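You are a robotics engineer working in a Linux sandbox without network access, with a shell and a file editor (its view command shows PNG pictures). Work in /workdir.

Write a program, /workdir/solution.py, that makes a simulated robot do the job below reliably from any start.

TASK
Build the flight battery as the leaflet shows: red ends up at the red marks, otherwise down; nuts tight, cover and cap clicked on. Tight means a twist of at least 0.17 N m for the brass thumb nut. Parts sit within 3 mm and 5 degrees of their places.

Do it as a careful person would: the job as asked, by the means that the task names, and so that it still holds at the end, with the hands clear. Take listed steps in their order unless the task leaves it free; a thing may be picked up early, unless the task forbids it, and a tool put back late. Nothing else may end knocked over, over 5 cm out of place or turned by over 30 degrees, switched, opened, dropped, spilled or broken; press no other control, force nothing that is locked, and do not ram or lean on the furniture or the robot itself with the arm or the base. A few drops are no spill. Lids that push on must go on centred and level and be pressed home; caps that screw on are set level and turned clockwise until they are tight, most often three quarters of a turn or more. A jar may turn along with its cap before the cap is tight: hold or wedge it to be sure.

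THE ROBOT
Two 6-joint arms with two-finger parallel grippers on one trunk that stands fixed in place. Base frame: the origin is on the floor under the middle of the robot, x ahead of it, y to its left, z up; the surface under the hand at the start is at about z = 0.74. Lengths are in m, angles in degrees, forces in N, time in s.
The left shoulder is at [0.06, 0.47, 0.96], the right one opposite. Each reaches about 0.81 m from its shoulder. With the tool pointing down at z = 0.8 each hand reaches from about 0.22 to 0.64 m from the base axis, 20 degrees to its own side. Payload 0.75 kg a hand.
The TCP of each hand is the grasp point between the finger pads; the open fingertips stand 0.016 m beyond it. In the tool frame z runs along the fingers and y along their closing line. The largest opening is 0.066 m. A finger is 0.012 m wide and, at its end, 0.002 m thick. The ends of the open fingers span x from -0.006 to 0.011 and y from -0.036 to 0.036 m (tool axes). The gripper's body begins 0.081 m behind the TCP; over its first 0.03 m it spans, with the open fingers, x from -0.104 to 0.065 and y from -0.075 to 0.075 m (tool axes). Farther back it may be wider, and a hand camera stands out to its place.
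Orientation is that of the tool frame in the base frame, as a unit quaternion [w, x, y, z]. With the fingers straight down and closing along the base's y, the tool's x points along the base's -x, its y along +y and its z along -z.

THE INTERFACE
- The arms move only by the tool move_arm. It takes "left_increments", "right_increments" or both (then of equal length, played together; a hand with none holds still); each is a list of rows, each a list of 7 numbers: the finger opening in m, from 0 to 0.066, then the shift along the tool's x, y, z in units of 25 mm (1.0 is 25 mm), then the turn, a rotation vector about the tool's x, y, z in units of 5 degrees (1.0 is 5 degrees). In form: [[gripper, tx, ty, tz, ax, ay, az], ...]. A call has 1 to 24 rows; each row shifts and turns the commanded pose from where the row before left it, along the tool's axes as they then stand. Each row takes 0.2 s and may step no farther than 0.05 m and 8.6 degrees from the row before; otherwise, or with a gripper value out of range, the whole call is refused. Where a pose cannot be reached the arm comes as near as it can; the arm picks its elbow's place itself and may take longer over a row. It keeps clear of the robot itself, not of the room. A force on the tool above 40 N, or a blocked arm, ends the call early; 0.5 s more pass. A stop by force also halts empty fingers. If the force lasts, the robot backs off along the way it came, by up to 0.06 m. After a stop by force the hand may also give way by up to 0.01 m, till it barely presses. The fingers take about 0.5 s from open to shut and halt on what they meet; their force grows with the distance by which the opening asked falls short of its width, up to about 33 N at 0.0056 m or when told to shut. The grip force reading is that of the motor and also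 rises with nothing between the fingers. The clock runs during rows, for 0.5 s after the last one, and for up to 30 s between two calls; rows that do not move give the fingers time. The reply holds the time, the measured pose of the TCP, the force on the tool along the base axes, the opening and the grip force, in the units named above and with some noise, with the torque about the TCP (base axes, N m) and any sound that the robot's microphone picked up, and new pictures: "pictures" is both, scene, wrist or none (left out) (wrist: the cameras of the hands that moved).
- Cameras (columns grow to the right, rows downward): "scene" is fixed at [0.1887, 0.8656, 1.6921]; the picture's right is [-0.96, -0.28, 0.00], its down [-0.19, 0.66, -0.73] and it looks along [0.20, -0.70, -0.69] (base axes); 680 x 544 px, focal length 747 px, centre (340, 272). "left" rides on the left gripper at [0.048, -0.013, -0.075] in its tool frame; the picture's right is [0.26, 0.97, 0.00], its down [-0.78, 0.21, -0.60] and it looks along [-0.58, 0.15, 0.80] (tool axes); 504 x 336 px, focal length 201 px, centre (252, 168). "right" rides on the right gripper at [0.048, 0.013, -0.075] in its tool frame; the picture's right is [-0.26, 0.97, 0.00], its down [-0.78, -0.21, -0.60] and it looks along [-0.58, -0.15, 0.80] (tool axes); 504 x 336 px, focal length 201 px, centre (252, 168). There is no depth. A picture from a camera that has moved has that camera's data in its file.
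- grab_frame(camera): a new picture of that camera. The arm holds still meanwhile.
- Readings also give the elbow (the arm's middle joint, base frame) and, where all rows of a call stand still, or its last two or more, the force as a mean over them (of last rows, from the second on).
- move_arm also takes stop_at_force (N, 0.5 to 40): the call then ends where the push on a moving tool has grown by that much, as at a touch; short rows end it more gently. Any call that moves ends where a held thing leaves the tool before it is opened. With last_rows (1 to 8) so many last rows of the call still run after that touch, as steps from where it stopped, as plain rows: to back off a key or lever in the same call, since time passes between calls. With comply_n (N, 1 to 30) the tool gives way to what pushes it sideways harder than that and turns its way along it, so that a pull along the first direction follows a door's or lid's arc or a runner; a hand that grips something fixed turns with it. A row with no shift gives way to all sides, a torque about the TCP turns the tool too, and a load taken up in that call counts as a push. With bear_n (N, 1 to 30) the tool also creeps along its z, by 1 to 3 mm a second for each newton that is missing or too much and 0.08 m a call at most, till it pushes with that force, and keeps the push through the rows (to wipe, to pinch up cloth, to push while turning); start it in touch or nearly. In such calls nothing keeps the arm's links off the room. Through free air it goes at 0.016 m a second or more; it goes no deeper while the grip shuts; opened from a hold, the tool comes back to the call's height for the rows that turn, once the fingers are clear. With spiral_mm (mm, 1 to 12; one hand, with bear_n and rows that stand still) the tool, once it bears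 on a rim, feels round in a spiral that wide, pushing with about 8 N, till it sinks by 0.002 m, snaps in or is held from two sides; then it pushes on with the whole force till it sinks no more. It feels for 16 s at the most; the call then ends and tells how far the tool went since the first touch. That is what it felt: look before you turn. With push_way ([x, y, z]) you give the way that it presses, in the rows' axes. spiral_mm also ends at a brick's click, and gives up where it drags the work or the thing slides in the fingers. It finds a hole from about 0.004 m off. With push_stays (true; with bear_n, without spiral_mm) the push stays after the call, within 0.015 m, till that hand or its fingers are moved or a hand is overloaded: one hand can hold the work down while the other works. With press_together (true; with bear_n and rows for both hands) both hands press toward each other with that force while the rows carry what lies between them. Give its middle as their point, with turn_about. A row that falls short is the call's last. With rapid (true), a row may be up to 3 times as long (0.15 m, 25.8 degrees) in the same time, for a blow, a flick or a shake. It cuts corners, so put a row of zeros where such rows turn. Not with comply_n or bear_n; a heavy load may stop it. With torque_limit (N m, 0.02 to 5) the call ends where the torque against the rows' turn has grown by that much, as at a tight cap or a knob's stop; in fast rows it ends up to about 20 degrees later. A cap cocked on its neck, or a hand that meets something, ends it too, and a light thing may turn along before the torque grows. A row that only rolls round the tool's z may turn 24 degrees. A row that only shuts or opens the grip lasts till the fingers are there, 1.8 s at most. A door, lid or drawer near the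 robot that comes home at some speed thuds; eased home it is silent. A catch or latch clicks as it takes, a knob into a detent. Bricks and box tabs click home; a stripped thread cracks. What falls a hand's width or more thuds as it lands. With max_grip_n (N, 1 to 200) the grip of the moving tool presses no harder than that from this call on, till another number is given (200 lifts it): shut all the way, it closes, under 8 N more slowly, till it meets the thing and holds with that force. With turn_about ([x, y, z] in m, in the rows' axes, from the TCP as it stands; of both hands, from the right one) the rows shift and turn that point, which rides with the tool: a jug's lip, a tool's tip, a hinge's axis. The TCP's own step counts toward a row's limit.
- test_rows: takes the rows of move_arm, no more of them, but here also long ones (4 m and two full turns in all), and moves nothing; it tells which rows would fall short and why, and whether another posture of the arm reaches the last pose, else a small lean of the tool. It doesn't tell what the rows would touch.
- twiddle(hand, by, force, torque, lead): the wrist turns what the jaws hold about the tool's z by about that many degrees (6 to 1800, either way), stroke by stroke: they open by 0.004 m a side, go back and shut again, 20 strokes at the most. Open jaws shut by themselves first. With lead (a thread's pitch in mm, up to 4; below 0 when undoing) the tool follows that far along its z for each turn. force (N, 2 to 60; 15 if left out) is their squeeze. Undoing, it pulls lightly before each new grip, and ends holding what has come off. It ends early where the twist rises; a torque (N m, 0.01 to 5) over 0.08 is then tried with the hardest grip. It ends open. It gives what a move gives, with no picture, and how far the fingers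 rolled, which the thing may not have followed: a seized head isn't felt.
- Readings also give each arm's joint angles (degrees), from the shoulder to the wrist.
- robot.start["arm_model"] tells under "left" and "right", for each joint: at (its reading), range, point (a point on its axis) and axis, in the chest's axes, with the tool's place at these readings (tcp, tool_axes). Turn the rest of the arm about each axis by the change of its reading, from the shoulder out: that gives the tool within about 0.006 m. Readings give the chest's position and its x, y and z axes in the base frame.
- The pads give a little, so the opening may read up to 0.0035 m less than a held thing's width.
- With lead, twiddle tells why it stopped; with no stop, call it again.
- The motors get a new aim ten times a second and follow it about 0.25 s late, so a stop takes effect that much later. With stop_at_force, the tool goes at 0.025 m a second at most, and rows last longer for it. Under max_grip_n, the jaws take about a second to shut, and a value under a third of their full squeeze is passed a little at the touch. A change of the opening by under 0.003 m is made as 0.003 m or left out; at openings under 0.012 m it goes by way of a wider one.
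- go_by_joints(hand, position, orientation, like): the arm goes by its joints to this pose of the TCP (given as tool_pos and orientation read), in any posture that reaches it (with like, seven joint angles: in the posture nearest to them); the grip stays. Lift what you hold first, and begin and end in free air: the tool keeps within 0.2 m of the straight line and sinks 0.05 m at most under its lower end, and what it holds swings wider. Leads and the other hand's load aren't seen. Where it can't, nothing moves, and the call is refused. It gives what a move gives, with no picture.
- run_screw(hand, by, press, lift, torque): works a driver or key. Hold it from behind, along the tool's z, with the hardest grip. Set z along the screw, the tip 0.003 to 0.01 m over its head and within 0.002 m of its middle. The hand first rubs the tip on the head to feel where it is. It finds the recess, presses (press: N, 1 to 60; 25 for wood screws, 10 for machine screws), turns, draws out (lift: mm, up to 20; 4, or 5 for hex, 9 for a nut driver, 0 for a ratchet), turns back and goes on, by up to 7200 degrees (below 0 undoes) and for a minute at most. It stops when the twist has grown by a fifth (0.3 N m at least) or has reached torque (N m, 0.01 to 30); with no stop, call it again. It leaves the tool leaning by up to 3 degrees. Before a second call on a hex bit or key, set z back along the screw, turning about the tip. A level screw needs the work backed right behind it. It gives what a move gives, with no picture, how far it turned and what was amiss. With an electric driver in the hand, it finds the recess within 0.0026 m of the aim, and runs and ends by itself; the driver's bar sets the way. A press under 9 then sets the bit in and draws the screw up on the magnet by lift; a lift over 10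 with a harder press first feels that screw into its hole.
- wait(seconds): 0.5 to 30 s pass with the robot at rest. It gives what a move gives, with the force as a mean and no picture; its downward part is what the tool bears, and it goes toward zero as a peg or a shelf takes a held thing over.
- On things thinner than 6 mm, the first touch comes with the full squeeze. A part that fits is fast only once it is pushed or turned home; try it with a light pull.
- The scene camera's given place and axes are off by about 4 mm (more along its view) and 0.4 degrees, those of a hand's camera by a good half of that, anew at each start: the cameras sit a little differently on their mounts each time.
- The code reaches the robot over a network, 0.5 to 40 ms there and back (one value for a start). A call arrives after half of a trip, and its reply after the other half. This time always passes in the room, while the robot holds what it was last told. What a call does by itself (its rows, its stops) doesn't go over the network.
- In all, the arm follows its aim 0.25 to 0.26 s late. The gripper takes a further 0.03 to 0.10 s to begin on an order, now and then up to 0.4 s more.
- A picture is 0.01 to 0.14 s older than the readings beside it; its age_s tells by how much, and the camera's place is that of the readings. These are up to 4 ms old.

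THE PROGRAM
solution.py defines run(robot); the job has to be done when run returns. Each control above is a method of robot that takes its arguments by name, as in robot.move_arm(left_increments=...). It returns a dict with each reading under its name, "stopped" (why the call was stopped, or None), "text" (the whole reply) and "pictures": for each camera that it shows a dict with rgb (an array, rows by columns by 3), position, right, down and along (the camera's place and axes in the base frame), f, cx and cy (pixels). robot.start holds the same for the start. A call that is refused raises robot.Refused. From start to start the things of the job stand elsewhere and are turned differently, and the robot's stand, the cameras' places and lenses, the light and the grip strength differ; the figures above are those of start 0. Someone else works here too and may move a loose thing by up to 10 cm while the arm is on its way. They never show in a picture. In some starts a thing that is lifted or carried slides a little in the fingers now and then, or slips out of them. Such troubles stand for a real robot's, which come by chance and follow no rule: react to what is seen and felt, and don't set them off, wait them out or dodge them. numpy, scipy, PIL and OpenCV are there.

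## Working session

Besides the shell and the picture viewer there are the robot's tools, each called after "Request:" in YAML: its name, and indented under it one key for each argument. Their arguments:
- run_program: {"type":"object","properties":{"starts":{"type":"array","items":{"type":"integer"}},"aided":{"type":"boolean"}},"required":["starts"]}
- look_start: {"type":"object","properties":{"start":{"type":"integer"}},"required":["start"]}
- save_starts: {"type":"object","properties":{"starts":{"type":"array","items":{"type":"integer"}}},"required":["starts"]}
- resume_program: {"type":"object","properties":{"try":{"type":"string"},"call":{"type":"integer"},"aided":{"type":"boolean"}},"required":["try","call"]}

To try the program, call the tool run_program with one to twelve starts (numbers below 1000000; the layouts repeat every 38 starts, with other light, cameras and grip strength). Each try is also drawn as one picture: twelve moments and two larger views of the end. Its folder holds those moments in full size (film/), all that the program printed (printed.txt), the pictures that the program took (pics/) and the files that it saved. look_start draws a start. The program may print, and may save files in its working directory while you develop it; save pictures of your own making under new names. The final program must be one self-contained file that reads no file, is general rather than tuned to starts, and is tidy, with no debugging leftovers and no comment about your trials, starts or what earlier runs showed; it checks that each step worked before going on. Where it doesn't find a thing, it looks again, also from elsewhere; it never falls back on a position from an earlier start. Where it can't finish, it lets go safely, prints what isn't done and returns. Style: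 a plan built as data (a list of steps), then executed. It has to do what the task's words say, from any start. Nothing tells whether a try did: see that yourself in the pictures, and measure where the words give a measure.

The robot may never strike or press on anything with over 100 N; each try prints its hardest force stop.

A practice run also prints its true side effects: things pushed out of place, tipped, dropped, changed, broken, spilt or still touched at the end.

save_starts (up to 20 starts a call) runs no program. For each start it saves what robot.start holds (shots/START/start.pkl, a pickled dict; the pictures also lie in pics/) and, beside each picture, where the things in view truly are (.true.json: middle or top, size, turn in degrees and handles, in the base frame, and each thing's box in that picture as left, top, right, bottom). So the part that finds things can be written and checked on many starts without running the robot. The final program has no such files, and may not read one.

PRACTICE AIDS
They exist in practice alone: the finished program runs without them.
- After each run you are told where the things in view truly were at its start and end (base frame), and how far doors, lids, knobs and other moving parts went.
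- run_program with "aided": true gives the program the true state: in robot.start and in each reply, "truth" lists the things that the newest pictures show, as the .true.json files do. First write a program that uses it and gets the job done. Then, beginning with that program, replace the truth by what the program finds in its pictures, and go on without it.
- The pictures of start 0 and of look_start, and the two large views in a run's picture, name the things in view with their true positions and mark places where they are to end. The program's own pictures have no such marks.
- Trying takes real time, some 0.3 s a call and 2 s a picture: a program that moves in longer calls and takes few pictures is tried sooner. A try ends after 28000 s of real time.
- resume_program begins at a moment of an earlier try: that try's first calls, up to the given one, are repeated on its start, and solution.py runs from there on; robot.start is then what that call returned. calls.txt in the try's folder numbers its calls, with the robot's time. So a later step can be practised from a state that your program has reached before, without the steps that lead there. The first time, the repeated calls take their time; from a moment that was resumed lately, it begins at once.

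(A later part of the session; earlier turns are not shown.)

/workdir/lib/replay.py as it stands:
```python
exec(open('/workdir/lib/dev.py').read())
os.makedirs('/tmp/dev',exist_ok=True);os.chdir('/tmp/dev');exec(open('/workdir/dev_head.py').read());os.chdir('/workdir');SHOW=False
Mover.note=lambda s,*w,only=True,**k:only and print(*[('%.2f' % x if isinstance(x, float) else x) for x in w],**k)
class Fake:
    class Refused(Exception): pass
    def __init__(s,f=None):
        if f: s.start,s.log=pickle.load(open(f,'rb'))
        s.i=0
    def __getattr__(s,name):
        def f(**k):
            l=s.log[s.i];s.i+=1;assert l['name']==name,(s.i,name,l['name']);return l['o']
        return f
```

```bash
cd /workdir && cat src/f_motion.py && cat src/b_parts.py && cat dev_head.py jobs.py drop4.py full.py
```

```text
# -------------------------------------------------------------------- motion

class Trouble(Exception):
    """A step did not go as planned."""


def line(arm, start, goal, pace):
    """Joint readings along a straight move of the tool, in steps of pace millimetres."""
    twist = twist_between(start, goal)
    count = int(max(norm(twist[:3]) / pace, deg(norm(twist[3:])) / min(pace, 6))) + 1
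    return [arm.joints_for(nudged(start, twist * k / count)) for k in range(1, count + 1)]


def sweep(start, goal):
    """Joint readings along an even move of all joints."""
    count = int(max(np.abs(goal - start) / rad([2.5, 2.5, 3, 7, 6, 8]))) + 1
    return list(np.linspace(start, goal, count + 1)[1:])


def rows_between(arm, start, end):
    """Rows for move_arm that lead from one joint command to another, each within the limits of a row."""
    step = inverse(arm.chain(start)[0]) @ arm.chain(end)[0]
    shift, angle = step[:3, 3] / 25, deg(turn_of(step[:3, :3])) / 5
    if norm(shift) < 1.7 and norm(angle) < 1.6:
        return [np.r_[arm.asked / 1000, shift.round(9), angle.round(9)]]
    return rows_between(arm, start, (start + end) / 2) + rows_between(arm, (start + end) / 2, end)


def ease(arm, T):
    """How comfortably an arm reaches a pose: 1 at ease, below 0 not at all."""
    q = arm.joints_for(T)
    return min(1.0, (arm.spare(q) - 2) / 13, (deg(q[2]) - 24) / 20, (deg(q[4]) - 12) / 15, (165 - abs(deg(q[3]))) / 50)


class Mover:
    """Moves the arms by the estimate of where they truly are."""

    def __init__(self, robot):
        self.robot = robot
        self.left, self.right = self.arms = [Arm(side, robot.start) for side in ("left", "right")]
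        self.world = World(self.arms)

    def other(self, arm):
        return self.right if arm is self.left else self.left

    def call(self, control, **arguments):
        reply = getattr(self.robot, control)(**arguments)
        for arm in self.arms:
            before = arm.T
            arm.read(reply)
            twist = twist_between(before, arm.T)
            self.world.drift(arm, 0.5 + norm(twist[:3]) + 150 * norm(twist[3:]))
        self.note("HEARD", reply.get("heard"), reply["stopped"], only=reply.get("heard") or reply["stopped"])
        return reply

    def command(self, arm, aims, rest=1, **options):
        """Plays joint commands as rows. Gives the last reply."""
        aims = [arm.aim] + aims + [([arm.aim] + aims)[-1]] * rest
        rows, arm.aim = [row for start, end in zip(aims, aims[1:]) for row in rows_between(arm, start, end)], aims[-1]
        for part in np.array_split(rows, (len(rows) + 23) // 24):
            reply = self.call("move_arm", **{arm.side + "_increments": part.tolist()}, **options)
            arm.stale += 1
            if "out of reach" in reply["text"]:
                reply["stopped"] = f"the {arm.side} hand falls short"
            if reply["stopped"]:
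                arm.aim, arm.stale = arm.neutral(arm.q)[0], np.inf
                break
        if arm.held and arm.opening < 6:
            thing = arm.held
            self.world.forget(thing)
            raise Trouble(f"the {thing.kind} slipped out of the fingers")
        return reply

    def relax(self, arm):
        """Sets the command anew, to where the arm stands at rest; for free air only."""
        aim = arm.neutral(arm.q)[0]
        T = arm.chain(aim)[0]
        x, y, z, w = Rotation.from_matrix(T[:3, :3]).as_quat()
        like = np.insert(deg(arm.q) * np.array([-arm.sign, 1, 1, -arm.sign, 1, -arm.sign]), 2, 0)
        with contextlib.suppress(self.robot.Refused):
            self.call("go_by_joints", hand=arm.side, position=(T[:3, 3] / 1000).tolist(), orientation=[w, x, y, z],
                      like=like.tolist())
            arm.aim, arm.stale = aim, 0

    def follow(self, arm, path, **options):
        """Takes the joints through these readings; each command leads its joint by that joint's friction."""
        aims, aim, anchor = [], arm.aim, arm.q
        for q in path:
            still, play = arm.neutral(q)
            moves = np.abs(q - anchor) > 0.12 * play
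            aim = np.where(moves, still + np.sign(q - anchor) * play, aim)
            anchor = np.where(moves, q, anchor)
            aims.append(aim)
        return self.command(arm, aims, **options)

    def jog(self, arm, change):
        """Moves joints by small angles, taking up whatever play they have left in that direction."""
        still, play = arm.neutral(arm.q)
        way = np.sign(change)
        taken = np.clip(0.75 * play - way * (arm.aim - still), 0, 1.5 * play)
        return self.command(arm, [arm.aim + way * taken + change * share for share in (0.5, 1)])

    def glide(self, arm, goal, pace=8.0, **options):
        reply = self.follow(arm, line(arm, arm.T, goal, pace), **options)
        if reply["stopped"] and not options:
            raise Trouble(reply["stopped"])
        return reply

    def settle(self, arm, goal, point, allowed, above=False, tries=4):
        """Trims the tool's pose with the lightest joints that will do. Tells whether it got there.

        The errors that are allowed are those at a point (tool axes). With above, the tool stays
        over the goal, such that a move of the shoulder alone will take it there.
        """
        for attempt in range(tries + 1):
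            here = apply(arm.T, point)
            error = np.r_[apply(goal, point) - here, twist_between(arm.T, goal)[3:]]
            J = full = arm.jacobian(here)
            self.note("settle", attempt, error[2], end=" ")
            if above:
                error, J = error - J[:, 1] * error[2] / J[2, 1], J - np.outer(J[:, 1], J[2] / J[2, 1])
            self.note(np.r_[error[:3], deg(error[3:])])
            error, J = error / allowed, J / allowed[:, None]
            if np.abs(error).max() < 1 or attempt == tries or arm.strain > 20:
                return np.abs(error).max() < 1
            for joints in ([3, 4, 5], [2, 3, 4, 5], [0, 3, 4, 5], [0, 2, 3, 4, 5], [0, 1, 2, 3, 4, 5]):
                change = np.zeros(6)
                change[joints] = np.linalg.lstsq(J[:, joints], error, rcond=1e-6)[0]
                if np.abs(error - J @ change).max() < 0.7:
                    break
            if above:
                change[1] = -(full[2] @ change) / full[2, 1] * (abs(full[2] @ change) > 4)
            self.jog(arm, change * min(0.85, rad(6) / np.abs(change).max()))

    def dip(self, arm, drop, pace=3.0, **options):
        """Lowers (or raises) the tool by the shoulder alone, which leaves the other joints as they are trimmed."""
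        angle = -drop / arm.jacobian(arm.T[:3, 3])[2, 1]
        steps = np.linspace(0, angle, int(abs(drop) / pace) + 2)[1:]
        return self.follow(arm, [arm.q + np.eye(6)[1] * step for step in steps], **options)

    def press(self, arm, newtons):
        """Pushes straight down with the fingertips, harder and harder till it clicks. Tells whether it did."""
        rest, clicked = arm.aim, False
        give = -arm.jacobian(apply(arm.T, PAD))[2] / 1000 / STIFFNESS
        for force in np.linspace(0, newtons, 6)[1:]:
            reply = self.command(arm, list(np.linspace(arm.aim, rest + force * give, 4)[1:]))
            self.note("press", force, arm.T[:3, 3], arm.force, deg(arm.q - rest), {k: v for k, v in reply.items() if not k.startswith(('left', 'right', 'chest', 'time', 'text', 'pic', 'truth'))}, [x for x in reply['text'].split('\n') if not x.startswith(('left', 'right', 'chest', 'time'))])
            clicked = any(sound in reply.get("heard", "") for sound in ("snap", "click"))
            if clicked or reply["stopped"]:
                break
        self.command(arm, list(np.linspace(arm.aim, arm.neutral(arm.q)[0], 5)[1:]))
        return clicked

    def set_grip(self, arm, opening, **options):
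        arm.asked = float(np.clip(opening, 0, 66))
        return self.command(arm, [], rest=2, **options)

    def room(self, arm, T, opening=None, without=(), enough=15.0):
        """Room around the hand, and what it holds, if the tool stood at T."""
        shape = arm.shape if opening is None else hand_shape(round(opening))
        bodies = [Body("hand", shape, T)] + arm.load_at(T)
        others = self.world.bodies(arm, arm.held, *without)
        return min(min(clearance(b, others, enough), self.world.headroom(b)) for b in bodies)

    def raised(self, arm, T, height):
        """T, swung up about the shoulder till the hand and its load are over this height."""
        low = min(map(lowest, [Body("hand", arm.shape, T)] + arm.load_at(T)))
        out = apply(T, (0, 0, -HAND)) - arm.shoulder
        up = out[2] + max(height - low, 0)
        reach = min(norm(out[:2]), np.sqrt(max(max(norm(out), 585) ** 2 - up ** 2, 1e4)))
        return shifted(T, np.r_[unit(out[:2]) * reach, up] - out)

    def route(self, arm, goal, narrowest=11.0):
        """Joint readings that lead up, over the things in the way and down to a pose; None if there are none.

        The ways up and down keep the narrowest room, or else as much as their ends have.
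        """
        def free(path, start, need):
            halves = [(a + b) / 2 for a, b in zip([start] + path, path)]
            return all(self.room(arm, arm.tool_at(q), enough=20) >= need for q in path[::-1] + halves)

        def within(path):
            return list(np.clip(path, LOWEST + rad(1.5), HIGHEST - rad(1.5)))

        if arm.spare(arm.joints_for(goal)) < -2:
            return None
        rooms, routes = [min(self.room(arm, T, enough=22) - 1.5, narrowest) for T in (arm.T, goal)], []
        for height, tuck in itertools.product((0, 785, 815, 845, 867, 885, 915, 960), (0, 1)):
            ends = [self.raised(arm, T, height) for T in (arm.T, goal)]
            first, last = within([arm.joints_for(T) for T in ends])
            middle = (first + last) / 2 + tuck * rad([0, -16, 26, 0, -8, 0])
            legs = (line(arm, arm.T, ends[0], 22), sweep(first, middle) + sweep(middle, last),
                    line(arm, ends[1], goal, 18))
            routes.append((sum(map(len, legs)) + 6 * tuck, first, last, [within(leg) for leg in legs]))
        for margin in (18, 11):
            for _, first, last, (up, over, down) in sorted(routes, key=lambda route: route[0]):
                if free([first] + over, first, margin) and free(up, arm.q, rooms[0]) and free(down, last, rooms[1]):
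                    return up + over + down
        return None

    def travel(self, arm, goal, aside=True):
        """Goes to a pose through free air. With aside, the other hand is sent off if it is in the way."""
        if arm.stale > 20 and self.room(arm, arm.T) > 8:
            self.relax(arm)
        path = None if self.crowded(arm, [goal]) else self.route(arm, goal)
        if path is None and aside:
            self.park(self.other(arm))
            path = self.route(arm, goal) or self.route(arm, goal, 5.0)
        if path is None:
            raise Trouble(f"no free way for the {arm.side} hand")
        reply = self.follow(arm, path)
        if reply["stopped"]:
            raise Trouble(reply["stopped"])

    def crowded(self, arm, poses):
        """Whether the other hand is too near at any of these poses."""
        return any(clearance(Body("hand", arm.shape, T), [self.other(arm)], 20) < 20 for T in poses)

    def park(self, arm):
        home = pose((330, 330 * arm.sign, 980), leaning(-27 * arm.sign, 5))
        if norm(twist_between(arm.T, home)[:3]) > 40:
            self.travel(arm, home, aside=False)


# --------------------------------------------------------------------- parts
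# Each part has its origin under its middle, x ahead and y to the left as it lies in the pack.

BEIGE = np.array([160.0, 145, 110])
SLATE, STEEL, BLUE, RED = (70, 70, 72), (150, 150, 148), (30, 65, 130), (200, 55, 40)
TEAL, BLACK, GREEN, OLIVE = (55, 140, 110), (42, 41, 39), (30, 90, 45), (85, 105, 82)
ORANGE, COPPER, BRASS, YELLOW = (200, 85, 30), (150, 80, 35), (140, 100, 25), (195, 155, 25)
WHITE, PAPER = (200, 195, 180), (290, 280, 265)

COLUMNS = (-37.5, -12.5, 12.5, 37.5)
HOLES = [(x, y) for y in COLUMNS for x in (12.5, -12.5)]
STUDS = (-63.0, 63.0)
SLOTS = [(x, y) for y in (-75, -25, 25, 75) for x in (-25, 25)]
NEST_FLOOR, BLOCK_TOP, BOARD_TOP, STUD_TOP = 7.8, 34.0, 91.7, 105.0


def rack_shape(slots):
    return Shape(block(WHITE, 47, 97, 0, 18, traced=False), block(WHITE, 47, 97, 18, 22),
                 *[rod(TEAL, 10.25, 6, 75.5, x, y) for x, y in slots],
                 *[rod(STEEL, 9, 70, 75.6, x, y, traced=False) for x, y in slots])


def leaflet_shape(side, front):
    """The leaflet on its easel, with these margins."""
    profile = ((-96.5, 0), (-56, 80), (37.5, 265), (96.5, 265), (96.5, 0))
    corners = [(x - front, y, z) for y in (-210 - side, 210 + side) for x, z in profile]
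    return Shape(hull(PAPER, corners, [(0, 1), (5, 6), (0, 5)]))


def base_shape(marked):
    return Shape(
        block(SLATE, 29, 81, 0, BLOCK_TOP, holes=[(x, y, 11.05) for x, y in HOLES]),
        block(BLACK, 25, 50, 7, 7.8, traced=False),
        *[rod(COPPER, 7.5, 7, 8, x, y, traced=False) for x, y in HOLES],
        *[block(RED, 2.8, 8, 26.5, BLOCK_TOP + 0.25, np.sign(x) * 26.5, y) for x, y in marked],
        *[rod((110, 100, 85), 2.87, 30, 89, 0, y) for y in STUDS],
        *[rod((170, 170, 165), 2.9, 89, STUD_TOP, 0, y, traced=False) for y in STUDS],
        block(BLUE, 35.6, 87.65, -1.45, 7.6), block(STEEL, 44, 104, -NEST_FLOOR, -1.45, traced=False))


SHAPES = {
    "base": base_shape([]),
    "rack": rack_shape([]),
    "cell": Shape(rod(TEAL, 10.25, 0.3, 69.7)),
    "cell, red up": Shape(rod(TEAL, 10.25, 0.3, 57.8), rod(RED, 10.3, 57.8, 69), rod(STEEL, 4.5, 60, 70)),
    "cell, red down": Shape(rod(TEAL, 10.25, 12.2, 69.7), rod(RED, 10.3, 1, 12.2),
                            rod(STEEL, 9, 60, 70, traced=False)),
    "frame": Shape(
        block(BLACK, 24.45, 74, 0, 2.9, holes=[(x, y, 5) for x, y in HOLES] + [(0, y, 3.4) for y in STUDS]),
        *[rod(BLACK, 8, 1, 17, 0, y, bore=3.4) for y in STUDS],
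        *[block(BLACK, 24.45, 3.25, 1, 7.5, 0, y) for y in (-50, -25, 0, 25, 50)],
        *[block(BLACK, 1.35, 50, 1, 7.5, x, 0) for x in (-23.1, 23.1)]),
    "link": Shape(block(COPPER, 20.5, 8, 0, 2.9, shade=1), block(ORANGE, 10.9, 5.9, 1, 13)),
    "board": Shape(
        block(GREEN, 22, 74, 0, 1.5, holes=[(0, y, 3.4) for y in STUDS]),
        *[block((55, 70, 55), 15.7, 5.8, 1, 11, 0, y, traced=False) for y in (-19, 19)],
        *[block(STEEL, 15.7, 5.8, 11, 11.1, 0, y) for y in (-19, 19)],
        *[block((58, 58, 58), 2.9, 4.4, 1, 2.8, x, y) for x in (-12, 0, 12) for y in (-37.6, 37.6)],
        rod(BLACK, 9, 1, 25.5), rod((165, 125, 40), 7.5, 20, 33)),
    "nut": Shape(rod(BRASS, 12.5, 3.5, 14, bore=3.3), rod(BRASS, 8, 0, 4, bore=3.3, traced=False)),
    "cover": Shape(block(OLIVE, 29, 81, 0, 79, holes=[(0, 0, 11.5)]),
                   block((230, 165, 35), 0.2, 70.1, 58, 66.5, -29.1)),
    "cap": Shape(rod(YELLOW, 12.25, 0, 14)),
}

VIVID = ("link", "nut", "cap")
WEIGHTS = {"cell": 0.7, "cover": 1.0}

# What a part is found by: its hue (degrees), saturation and brightness (the table has 160), the height
# of that colour over the table, its area (mm2), the gaps that it may have, the yaws to try, and the
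# least shares of its body and of its colour that have to show.
Look = collections.namedtuple("Look", "hue saturation brightness height area gap yaws bare likeness",
                              defaults=(0.75, 0.55))
LOOKS = {
    "base": Look((195, 245), (0.3, 1), (25, 255), 10, (300, 9000), 30, (0,)),
    "rack": Look((130, 190), (0.25, 1), (40, 255), 42, (700, 22000), 50, range(-90, 90, 9), 0.5, 0.35),
    "cell": Look((130, 190), (0.25, 1), (40, 255), 15, (300, 3500), 4, range(-90, 90, 15), 0.75, 0.35),
    "cover": Look((62, 165), (0.08, 0.42), (30, 190), 45, (5000, 40000), 10, range(-42, 43, 7)),
    "board": Look((85, 165), (0.2, 1), (25, 190), 2, (1500, 8000), 16, range(-88, 90, 8)),
    "frame": Look((0, 360), (0, 0.4), (5, 82), 6, (2500, 11000), 4, range(-88, 90, 8)),
    "link": Look((11, 33), (0.45, 1), (40, 999), 6, (200, 1400), 4, range(-90, 90, 12)),
    "nut": Look((33, 66), (0.48, 1), (40, 999), 8, (200, 1400), 4, (0,)),
    "cap": Look((33, 66), (0.48, 1), (40, 999), 8, (200, 1400), 4, (0,)),
}

# Shifts along its length by which a part with a repeating pattern may be mistaken.
REPEATS = {"frame": (0, -25, 25), "rack": (0, -50, 50)}

# The ways in which a part may rest on the table, if not just on its underside.
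STANCES = {"base": [flat(0, 0, NEST_FLOOR)], "cell": [flat(0, 0), pose((-35, 0, 10.25), about(1, np.pi / 2))]}

# A nut or the cap after a fall: its outline and hollow, which show in any light, and the tilts at which
# it may have come to rest, each with the head start that it gets when their fits are compared.
Fallen = collections.namedtuple("Fallen", "shape tilts")
FALLEN = {
    "nut": Fallen(Shape(rod(BRASS, 12.5, 4.5, 14, bore=3.3, shade=1), rod(BRASS, 7, 0, 5, bore=3.3, shade=1),
                        rod((49, 35, 9), 3.4, 1, 13, traced=False, shade=1)), {0: 0.05, 41: 0, 90: 0, 180: 0}),
    "cap": Fallen(Shape(rod(YELLOW, 12.25, 10, 14, shade=1), rod(YELLOW, 12.25, 0, 11, bore=7.9, shade=1),
                        rod((68, 54, 9), 8, 1, 11, traced=False, shade=1)), {0: 0, 90: 0.05, 180: 0.12}),
}


def tumbled(kind, tilt):
    """The stance of a fallen part whose top is tipped ahead by this angle."""
    shape, R = FALLEN[kind].shape, about(1, rad(tilt))
    T = pose(-R @ shape.middle * (1, 1, 0), R)
    return shifted(T, -lowest(Body(kind, shape, T)) * Z)


@functools.lru_cache(maxsize=32)
def hand_shape(opening):
    """The gripper in tool axes."""
    blade = np.array([(10, 0.1, 16.1), (-1.9, 0, 16.3), (7.9, 2.1, 16), (-1.5, 2.1, 16),
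                      (20.9, 5.2, -40), (-21.8, 5.55, -40), (19.45, 26.5, -40), (-18, 26, -40)])
    root = np.array([(x, y, z) for y in (5.5, 27)
                     for x, z in ((20.9, -38), (29, -46), (29, -55), (21, -81), (-21, -81), (-25, -52), (-21, -38))])
    fingers = [hull(BLACK, (corners + (0, opening / 2, 0)) * (1, side, 1), lines)
               for side in (1, -1) for corners, lines in ((blade, [(0, 1), (1, 5), (2, 6)]), (root, ()))]
    bulk = [block(BLACK, 32, 75, -112, -81, traced=False), block(BLACK, 32, 40, -200, -112, traced=False),
            block(BLACK, 36, 26, -165, -90, -68, traced=False), block(BLACK, 16, 30, -112, -77, 49, traced=False)]
    return Shape(*fingers, *bulk)


import pickle, time
def wrapped(angle, period=360.0): return (angle + period / 2) % period - period / 2
LOG = []
MARKED = [(-12.5, 37.5), (-12.5, -12.5), (12.5, 12.5), (12.5, -37.5)]
class Spy:
    """Logs calls for offline study."""
    def __init__(s, robot): s.r, s.start, s.Refused = robot, robot.start, robot.Refused
    def __getattr__(s, name):
        def f(**k):
            o = getattr(s.r, name)(**k)
            LOG.append(dict(name=name, args=k, o=o, aims=[a.aim.copy() for a in BENCH.arms]))
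            return o
        return f

np.set_printoptions(precision=2, suppress=True, linewidth=200)
NOTES = open('notes.txt', 'w')
def note(self, *words, only=True, **k):
    if only: print(len(LOG) + FIRST, *[('%.2f' % w if isinstance(w, float) else w) for w in words], file=NOTES, flush=True, **k)
Mover.note = note
View.surprise = View.share = 0.0
_sight = World.sight
def sight(self, view, body, *a, **k):
    view.fitted = None
    r = _sight(self, view, body, *a, **k)
    if view.fitted is not None and SHOW:
        edges, off, trust = view.fitted
        lo = np.maximum(edges.pixel.min(0) - 14, 0).astype(int); hi = np.minimum(edges.pixel.max(0) + 14, view.size).astype(int)
        s = 400 / max(hi - lo)
        im = cv2.resize((255 * (np.clip(view.rgb[lo[1]:hi[1], lo[0]:hi[0], ::-1], 0, 255) / 255) ** .7).astype('u1'), None, fx=s, fy=s, interpolation=cv2.INTER_CUBIC)
        for p, o, t in zip(edges.pixel, off, trust):
            cv2.circle(im, tuple(np.round(((p + .5 - lo) * s - .5) * 16).astype(int)), 14, (0, 255, 0) if t > .3 and abs(o) < .8 else (0, 0, 255) if t > .3 else (255, 0, 255), -1, cv2.LINE_AA, 4)
        cv2.imwrite('fit_%04d_%s_%s.jpg' % (len(LOG) + FIRST, view.arm.side[0], body.kind.replace(', red ', '_')), im[::-1, ::-1])
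    return r
World.sight = sight
SHOW = False
FIRST = 0
def save_state(B, tag=''):
    W = B.world
    arms = [{k: v for k, v in a.__dict__.items() if k not in ('shape', 'held', 'view')} for a in B.arms]
    things = [dict({k: v for k, v in t.__dict__.items() if k not in ('shape', 'hand')}, plain=t.kind in FALLEN and t.shape is FALLEN[t.kind].shape, hand=t.hand and t.hand.side) for t in W.things]
    extra = {k: v for k, v in B.__dict__.items() if k not in ('robot', 'left', 'right', 'arms', 'world')}
    pickle.dump(dict(P=W.P, arms=arms, things=things, extra=extra, last_seen=W.last_seen, dropped=W.dropped, leaflet=[(b.T, b.shape.points[:, 1].max() - 210) for b in W.leaflet], calls=len(LOG) + FIRST), open('state_%d.pkl' % (len(LOG) + FIRST), 'wb'))
    B.note('STATE', tag)
def load_state(cls, robot, run, call):
    global FIRST
    import glob, re
    f = glob.glob('/workdir/runs/%s*/state_%d.pkl' % (run if '_' in run else run + '_start', call))[0]
    d = pickle.load(open(f, 'rb')); FIRST = d['calls']; st = int(f.split('_start')[1].split('/')[0])
    now, robot.start = getattr(robot, 'start', None), pickle.load(open('/workdir/shots/0/start.pkl', 'rb'))
    B = cls(robot); W = B.world; W.last_seen = d.get('last_seen', {}); W.P = d['P']; W.dropped = d.get('dropped', set()); B.__dict__.update(d['extra'])
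    for a, s in zip(B.arms, d['arms']):
        a.__dict__.update(s); a.stale = s.get('stale', np.inf); a.shape = hand_shape(round(2 * a.opening) / 2); a.view = View(robot.start['pictures'][a.side]); a.view.arm = a
    for s in d['things']:
        t = Thing(s['kind'], s['rest']); t.__dict__.update(s); t.hand = s['hand'] and getattr(B, s['hand'])
        if t.hand: t.hand.held = t
        if s.get('plain'): t.shape = FALLEN[t.kind].shape
        W.things.append(t); W.members.append(t)
        if t.kind == 'base': t.shape = base_shape(getattr(B, 'marked', MARKED))
    W.leaflet = [Body('leaflet', leaflet_shape(m, 12), T) for T, m in d.get('leaflet', [(flat(815, -30, TABLE), 8)])]
    if now and 'left_tool_pos' in now:
        for a in B.arms: a.read(now)
    return B

Builder.mark = save_state
def do(B, steps):
    left = execute(B, steps)
    if left: print('NOT DONE from', left[0].name)

def main(robot, resume, work):
    global BENCH
    robot = Spy(robot); start = robot.start
    BENCH = B = load_state(Builder, robot, *resume) if resume else Builder(robot)
    t = time.process_time()
    try: work(B)
    except Trouble as e: print('TROUBLE', e)
    finally: pickle.dump((start, LOG), open('log.pkl', 'wb')); save_state(B, 'end')
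    print(len(LOG), round(time.process_time() - t))
def work(B):
    W, arm = B.world, B.right
    thing = min(W.of('nut'), key=lambda t: norm(t.T[:3, 3] - arm.shoulder))
    hold = max((holding(0, 5, az, 55) for az in ANY), key=lambda h: B.merit(arm, thing.T @ h, 40, 35, thing))
    spots = [flat(x, y, TABLE, yaw) @ on_rim('nut', hold) for x in (470, 500) for y in (-230, -260) for yaw in range(0, 360, 20)]
    spot = max(spots, key=lambda T: min(ease(arm, T @ hold), ease(arm, shifted(T, 60 * Z) @ hold)))
    B.take(arm, thing, hold)
    B.travel(arm, shifted(spot, 25 * Z) @ inverse(thing.rest))
    W.forget(thing); B.set_grip(arm, 36); B.call('wait', seconds=3); B.glide(arm, shifted(arm.T, 25 * Z), 6)
    do(B, PLAN[[s.name for s in PLAN].index('left thumb nut'):])
def run(robot): main(robot, ('050_start96', 483), work)
def run(robot): main(robot, None, lambda B: do(B, PLAN))
```

```bash
cd /workdir && ls runs/058_start96 | head -50 && awk '$1>=895 && $1<=975' runs/058_start96/notes.txt | cut -c1-330
```

```text
calls.txt
film
film.png
log.pkl
notes.txt
pics
printed.txt
solution.py
state_1005.pkl
state_547.pkl
state_556.pkl
state_560.pkl
state_573.pkl
state_584.pkl
state_588.pkl
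state_686.pkl
state_840.pkl
state_867.pkl
state_898.pkl
state_931.pkl
state_935.pkl
895 settle 0 -0.81 895 [-0.3   0.1  -0.81  0.17  0.23 -0.04]
896 at grip 0.69 [ 0.5  -0.29  0.56 -0.   -0.   -0.  ]
897 shut 57.20 [ 0.4  -0.09  0.56 -0.   -0.01  0.01]
898 STATE lifted
901 post [483.98   4.7  891.69] [398.9   28.68 910.3 ] 0.63 0.93
904 watch right base None; 904 watch left base 0.92; 904 cover 1.00 [False, True] 0.47 0.99 [0.57 1.37 0.44] [-0.42 -0.12  1.3 ]
907 watch right base None; 907 watch left base 0.93; 907 cover 0.00 [False, True] 0.51 0.96 [-0.1  -0.43  0.18] [ 0.11 -0.04 -0.08]
907 settle 0 -5.71 907 [-3.58  0.78  0.   -0.02  0.46  0.19]
908 settle 1 -4.83 908 [ 0.54  1.07  0.    0.05 -0.16 -0.24]
909 feel [ -5.16  -1.69 -12.44] [-0.24  1.72  0.12]
911 watch right base None; 911 watch left base 0.87; 911 cover 1.00 [False, True] 0.48 0.96 [ 0.16 -0.28 -0.18] [ 0.06  0.04 -0.1 ]
911 depths 1 [ -4.68  -1.91 -12.51  -4.84  -1.91 -12.82  -4.53  -1.91 -12.19]
914 watch right base None; 914 watch left base 0.92; 914 cover 1.00 [False, True] 0.49 0.99 [0.21 0.53 0.1 ] [-0.49  0.02  0.24]
917 watch right base None; 917 watch left base 0.93; 917 cover 0.00 [False, True] 0.49 0.95 [-0.08 -0.13  0.1 ] [0.   0.07 0.12]
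917 settle 0 -9.24 917 [-0.36  0.53  0.   -0.02 -0.02 -0.09]
918 feel [-0.73 -0.47 -8.74] [-0.51  0.38  0.14]
920 watch right base None; 920 watch left base 0.92; 920 cover 1.00 [False, True] 0.48 1.00 [ 0.19 -0.55  0.21] [ 0.32 -0.14 -0.22]
920 depths 1 [-0.08 -0.38 -8.98 -0.12 -0.38 -9.38 -0.05 -0.38 -8.57]
921 lower [ 0.98 -0.22 52.54] [-0.07  0.09 -0.09]
922 lower [ 1.6   0.14 46.43] [-0.1  -0.25  0.03]
923 lower [ 2.63  1.37 44.79] [ 0.44 -0.43 -0.21]
924 lower [ 2.92  2.84 44.63] [ 0.93 -0.67 -0.21]
926 lower [ 1.54 -0.34 28.21] [-0.12 -0.21 -0.02]
927 lower [ 1.89 -0.13 23.42] [ 0.11 -0.34 -0.06]
928 lower [ 0.83 -0.57 16.99] [ 0.01 -0.38 -0.17]
929 lower [ 0.32  0.32 12.83] [ 0.16 -0.19  0.21]
930 lower [ 1.04 -0.07  7.9 ] [ 0.1  -0.48  0.25]
931 lower [ 0.39 -0.7   0.26] [-0.19 -0.14  0.05]
931 STATE lowered
935 seated cover [True, True] 0.91 0.61 [-0.66 -0.28  3.12 -1.23 -0.29  3.25 -0.08 -0.28  3.  ] [ 0.11 -0.53  0.52]
935 STATE cover
940 settle 0 -4.85 940 [-0.67  1.32  0.    0.31 -0.13  0.18]
941 touch [ 0.68 -1.71  0.34]
942 press 5.60 [573.48 -32.05 882.38] [ 6.9  6.  11.3] [ 0.17  0.29  0.68 -0.12 -0.05  0.49] {'stopped': None} []
943 press 11.20 [573.38 -32.36 882.37] [-4.6 -3.3 13.9] [0.08 0.39 0.42 0.17 0.3  0.2 ] {'stopped': None} []
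944 press 16.80 [573.19 -32.76 882.27] [ 5.6  4.4 19.9] [0.07 0.34 0.5  0.19 0.36 0.28] {'stopped': None} []
945 press 22.40 [572.5  -33.17 882.07] [15.2 13.5 23.7] [0.09 0.33 0.48 0.15 0.65 0.2 ] {'stopped': None} []
946 press 28.00 [571.7  -33.48 882.46] [-3.9 -1.1 25.3] [0.08 0.26 0.47 0.26 0.96 0.06] {'stopped': None} []
947 after [-0.9  -3.54  0.43]
948 TROUBLE clicking the cover on the cover does not click
951 settle 0 -3.39 951 [ 0.43 -0.38  0.    0.18 -0.45  0.16]
952 touch [-0.07  0.59  0.4 ]
953 press 5.60 [572.73 -29.86 882.63] [-3.2 -2.1  9.1] [ 0.26  0.26  0.14 -0.02  0.18 -0.13] {'stopped': None} []
954 press 11.20 [572.73 -29.99 882.52] [ 7.8  6.6 16.2] [ 0.26  0.63 -0.68 -0.06  1.01 -0.07] {'stopped': None} []
955 press 16.80 [572.33 -29.98 882.52] [-3.3 -2.  17.8] [ 0.26  0.52 -0.46  0.02  0.9  -0.36] {'stopped': None} []
956 press 22.40 [572.04 -30.29 882.52] [-4.  -1.6 22. ] [ 0.25  0.5  -0.47  0.05  1.06 -0.33] {'stopped': None} []
957 press 28.00 [571.84 -30.79 882.42] [ 8.7  8.2 28.6] [ 0.24  0.49 -0.48 -0.01  1.23 -0.43] {'stopped': None} []
958 after [-0.66 -0.45  0.29]
959 TROUBLE clicking the cover on the cover does not click
963 settle 0 -4.06 963 [ 0.22  0.19  0.    0.42 -0.12  0.23]
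964 touch [-1.07  0.29  0.55]
965 press 5.60 [571.83 -29.73 882.6 ] [ 7.8  6.  12.6] [-0.12  0.05  0.95 -0.19 -0.4   0.02] {'stopped': None} []
966 press 11.20 [571.53 -29.96 882.58] [-3.3 -4.2 12.4] [-0.12  0.44  0.03 -0.2   0.64  0.12] {'stopped': None} []
967 press 16.80 [571.33 -30.26 882.48] [13.3 10.9 19.7] [-0.14  0.43  0.04 -0.15  0.75  0.08] {'stopped': None} []
968 press 22.40 [571.04 -30.56 882.39] [ 5.   3.3 22.5] [-0.11  0.32  0.27 -0.3   0.66  0.17] {'stopped': None} []
969 press 28.00 [570.55 -30.76 882.49] [ 5.6  4.9 27.9] [-0.06  0.27  0.29 -0.41  0.82  0.26] {'stopped': None} []
970 after [-1.85 -0.4   0.46]
971 TROUBLE clicking the cover on the cover does not click
974 settle 0 -4.78 974 [ 0.52 -0.49  0.    0.29 -0.25  0.08]
975 touch [-0.69  0.89  0.67]
```

```bash
cd /workdir && cat runs/058_start96/printed.txt | tail -20; awk '$1>=556 && $1<=868' runs/058_start96/notes.txt | grep -E "gauge|STATE|TROUBLE|HEARD|seated" | cut -c1-220; cat lib/off.py | head -60; cat lib/upics.py 2>/dev/null || cat upics.py
```

```text
clicking the cover on: the cover does not click
clicking the cover on: the cover does not click
clicking the cover on: the cover does not click
clicking the cover on: the cover does not click
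clicking the cover on: the cover does not click
clicking the cover on: the cover does not click
NOT DONE from clicking the cover on
522 31
556 STATE lowered
560 seated nut [True, True] 0.86 0.79 [-0.12 -0.16  0.84] [-0.02  0.43  0.  ]
560 STATE left thumb nut
573 STATE lifted
584 STATE lowered
588 seated nut [True, True] 0.81 0.95 [ 0.62 -0.2   0.49] [-0.2   0.21  0.01]
588 STATE right thumb nut
592 gauge 0.97 [  0.53 -63.05  98.61] [ 0.35  0.15 91.04]
594 gauge 0.85 [  0.59 -62.79  98.59] [ 0.3   0.31 91.13]
618 gauge 0.98 [  0.22 -62.53  97.09] [ 0.13  0.1  91.23]
620 gauge 0.91 [  0.31 -62.62  97.21] [ 0.23 -0.41 91.33]
644 gauge 0.97 [  0.42 -62.58  95.39] [ 0.22 -0.48 91.41]
646 gauge 0.94 [  0.43 -62.5   95.66] [ 0.13 -0.77 91.5 ]
671 gauge 0.94 [  0.41 -62.53  93.63] [ 0.2  -0.76 91.55]
673 gauge 0.92 [  0.36 -62.27  94.  ] [ 0.21 -0.75 91.61]
686 STATE running the right nut down
692 gauge 0.70 [ 0.13 62.3  98.3 ] [ 0.21 -0.75 91.61]
694 gauge 0.68 [ 0.04 62.93 98.27] [ 0.22 -0.47 91.59]
718 gauge 0.70 [ 0.15 63.09 96.62] [ 0.22 -0.5  91.6 ]
720 gauge 0.68 [-0.01 63.14 96.84] [ 0.2  -0.51 91.59]
746 gauge 0.69 [ 0.21 63.22 95.34] [ 0.2  -0.51 91.59]
748 gauge 0.65 [ 0.21 63.29 95.86] [ 0.24 -0.45 91.6 ]
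774 gauge 0.67 [ 0.36 63.42 94.12] [ 0.25 -0.47 91.6 ]
776 gauge 0.65 [ 0.32 63.44 94.11] [ 0.28 -0.55 91.6 ]
800 gauge 0.68 [ 0.62 63.41 92.72] [ 0.27 -0.5  91.6 ]
802 gauge 0.66 [ 0.73 63.55 92.86] [ 0.32 -0.43 91.6 ]
827 gauge 0.65 [ 1.   63.47 91.75] [ 0.3  -0.36 91.6 ]
829 gauge 0.70 [ 1.16 63.47 91.85] [ 0.31 -0.41 91.6 ]
831 HEARD None stopped in row 4 (left hand): the torque grew by the amount asked; the commanded pose is now the measured one
836 HEARD None stopped in row 4 (left hand): the torque grew by the amount asked; the commanded pose is now the measured one
840 gauge 0.60 [ 1.07 63.62 91.19] [ 0.32 -0.46 91.6 ]
840 STATE tightening the left nut
847 gauge 0.94 [  0.63 -62.05  92.43] [ 0.55 -0.33 91.66]
849 gauge 0.83 [  0.58 -62.2   92.92] [ 0.64 -0.62 91.74]
863 HEARD None stopped in row 6 (right hand): the torque grew by the amount asked; the commanded pose is now the measured one
867 gauge 0.95 [  0.6  -62.15  92.32] [ 0.69 -0.75 91.77]
867 STATE tightening the right nut
exec(open('/workdir/lib/replay.py').read())
class R:
    start=None
    class Refused(Exception): pass
def state(run,call): return load_state(Builder,R(),run,call)
def getlog(run):
    return pickle.load(open(glob.glob('/workdir/runs/%s/log.pkl'%run)[0],'rb'))
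class Feed:
    """Replays a log's readings, whatever is asked."""
    class Refused(Exception): pass
    def __init__(s,start): s.start=start
def fresh(run):
    start,L=getlog(run); B=Builder(Feed(start))
    for arm in B.arms:
        arm.view=B.world.view(arm,start['pictures'][arm.side]); B.world.sight(arm.view,arm)
    return B,L
def feed(B,l):
    if l['name']=='grab_frame':
        arm=getattr(B,l['args']['camera']); arm.view=B.world.view(arm,l['o']['pictures'][arm.side]); return arm.view
    for arm in B.arms:
        before=arm.T; arm.read(l['o']); tw=twist_between(before,arm.T); B.world.drift(arm,0.5+norm(tw[:3])+150*norm(tw[3:]))
def truth(o):
    t=o.get('truth') or []
    if isinstance(t,dict): t=[x for v in t.values() for x in (v['things'] if isinstance(v,dict) else v)]
    return t
class End(BaseException): pass
class Tape:
    """Replays a log call by call; ends at a given call or where the program asks for something else."""
    class Refused(Exception): pass
    def __init__(s,run,upto=None): s.start,s.L=getlog(run); s.k=0; s.upto=upto or len(s.L)
    def __getattr__(s,name):
        def f(**k):
            if s.k>=s.upto: raise End('end at %d'%s.k)
            l=s.L[s.k]
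            if l['name']!=name or (name=='grab_frame' and l['args']!=k): raise End('diverged at %d: %s for %s'%(s.k,name,l['name']))
            s.k+=1; LOG.append(None); return l['o']
        return f
def tape(run,upto=None,resume=None,plan=None):
    global FIRST
    LOG.clear(); FIRST=0
    r=Tape(run,upto)
    if resume:
        B=load_state(Builder,R(),run,resume); B.robot=r; r.k=resume
        for a in B.arms: a.read([l for l in r.L[:resume] if l['name']!='grab_frame'][-1]['o'])
    else: B=Builder(r)
    Builder.mark=lambda *a:None
    try: execute(B,plan or PLAN)
    except End as e: print(e)
    return B
"""Montage of an unaided try's own pictures, by call number: upics.py RUN cols scale call[:x0,y0,x1,y1]..."""
import sys,glob,os,cv2,numpy as np
def table(run):
    grabs=[int(l.split()[0]) for l in open(f'runs/{run}/calls.txt') if 'grab_frame' in l]
    pics=sorted((p for p in glob.glob(f'runs/{run}/pics/*.png') if not os.path.basename(p).startswith('000')),key=lambda p:int(os.path.basename(p).split('_')[0]))
    return dict(zip(grabs,pics)),len(grabs),len(pics)
def load(p,box=None,scale=1,label=''):
    im=cv2.imread(p); im=(255*(im/255)**.75).astype('u1')[::-1,::-1]
    if box: x0,y0,x1,y1=box; im=im[y0:y1,x0:x1]
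    im=cv2.resize(im,None,fx=scale,fy=scale,interpolation=cv2.INTER_CUBIC); cv2.putText(im,label,(4,14),0,.5,(0,255,255)); return im
def sheet(ims,cols,out='v/m.png'):
    h=max(i.shape[0] for i in ims); w=max(i.shape[1] for i in ims)
    S=np.zeros((h*((len(ims)+cols-1)//cols),w*cols,3),'u1')
    for k,i in enumerate(ims): S[k//cols*h:k//cols*h+i.shape[0],k%cols*w:k%cols*w+i.shape[1]]=i
    cv2.imwrite(out,S)
if __name__=='__main__':
    run,cols,scale=sys.argv[1],int(sys.argv[2]),float(sys.argv[3]); T,a,b=table(run); print(a,b)
    ims=[]
    for n in sys.argv[4:]:
        n,*box=n.split(':'); p=T[int(n)]
        ims.append(load(p,list(map(int,box[0].split(','))) if box else None,scale,n+os.path.basename(p).split('_')[1][:-4]))
    sheet(ims,cols)
```

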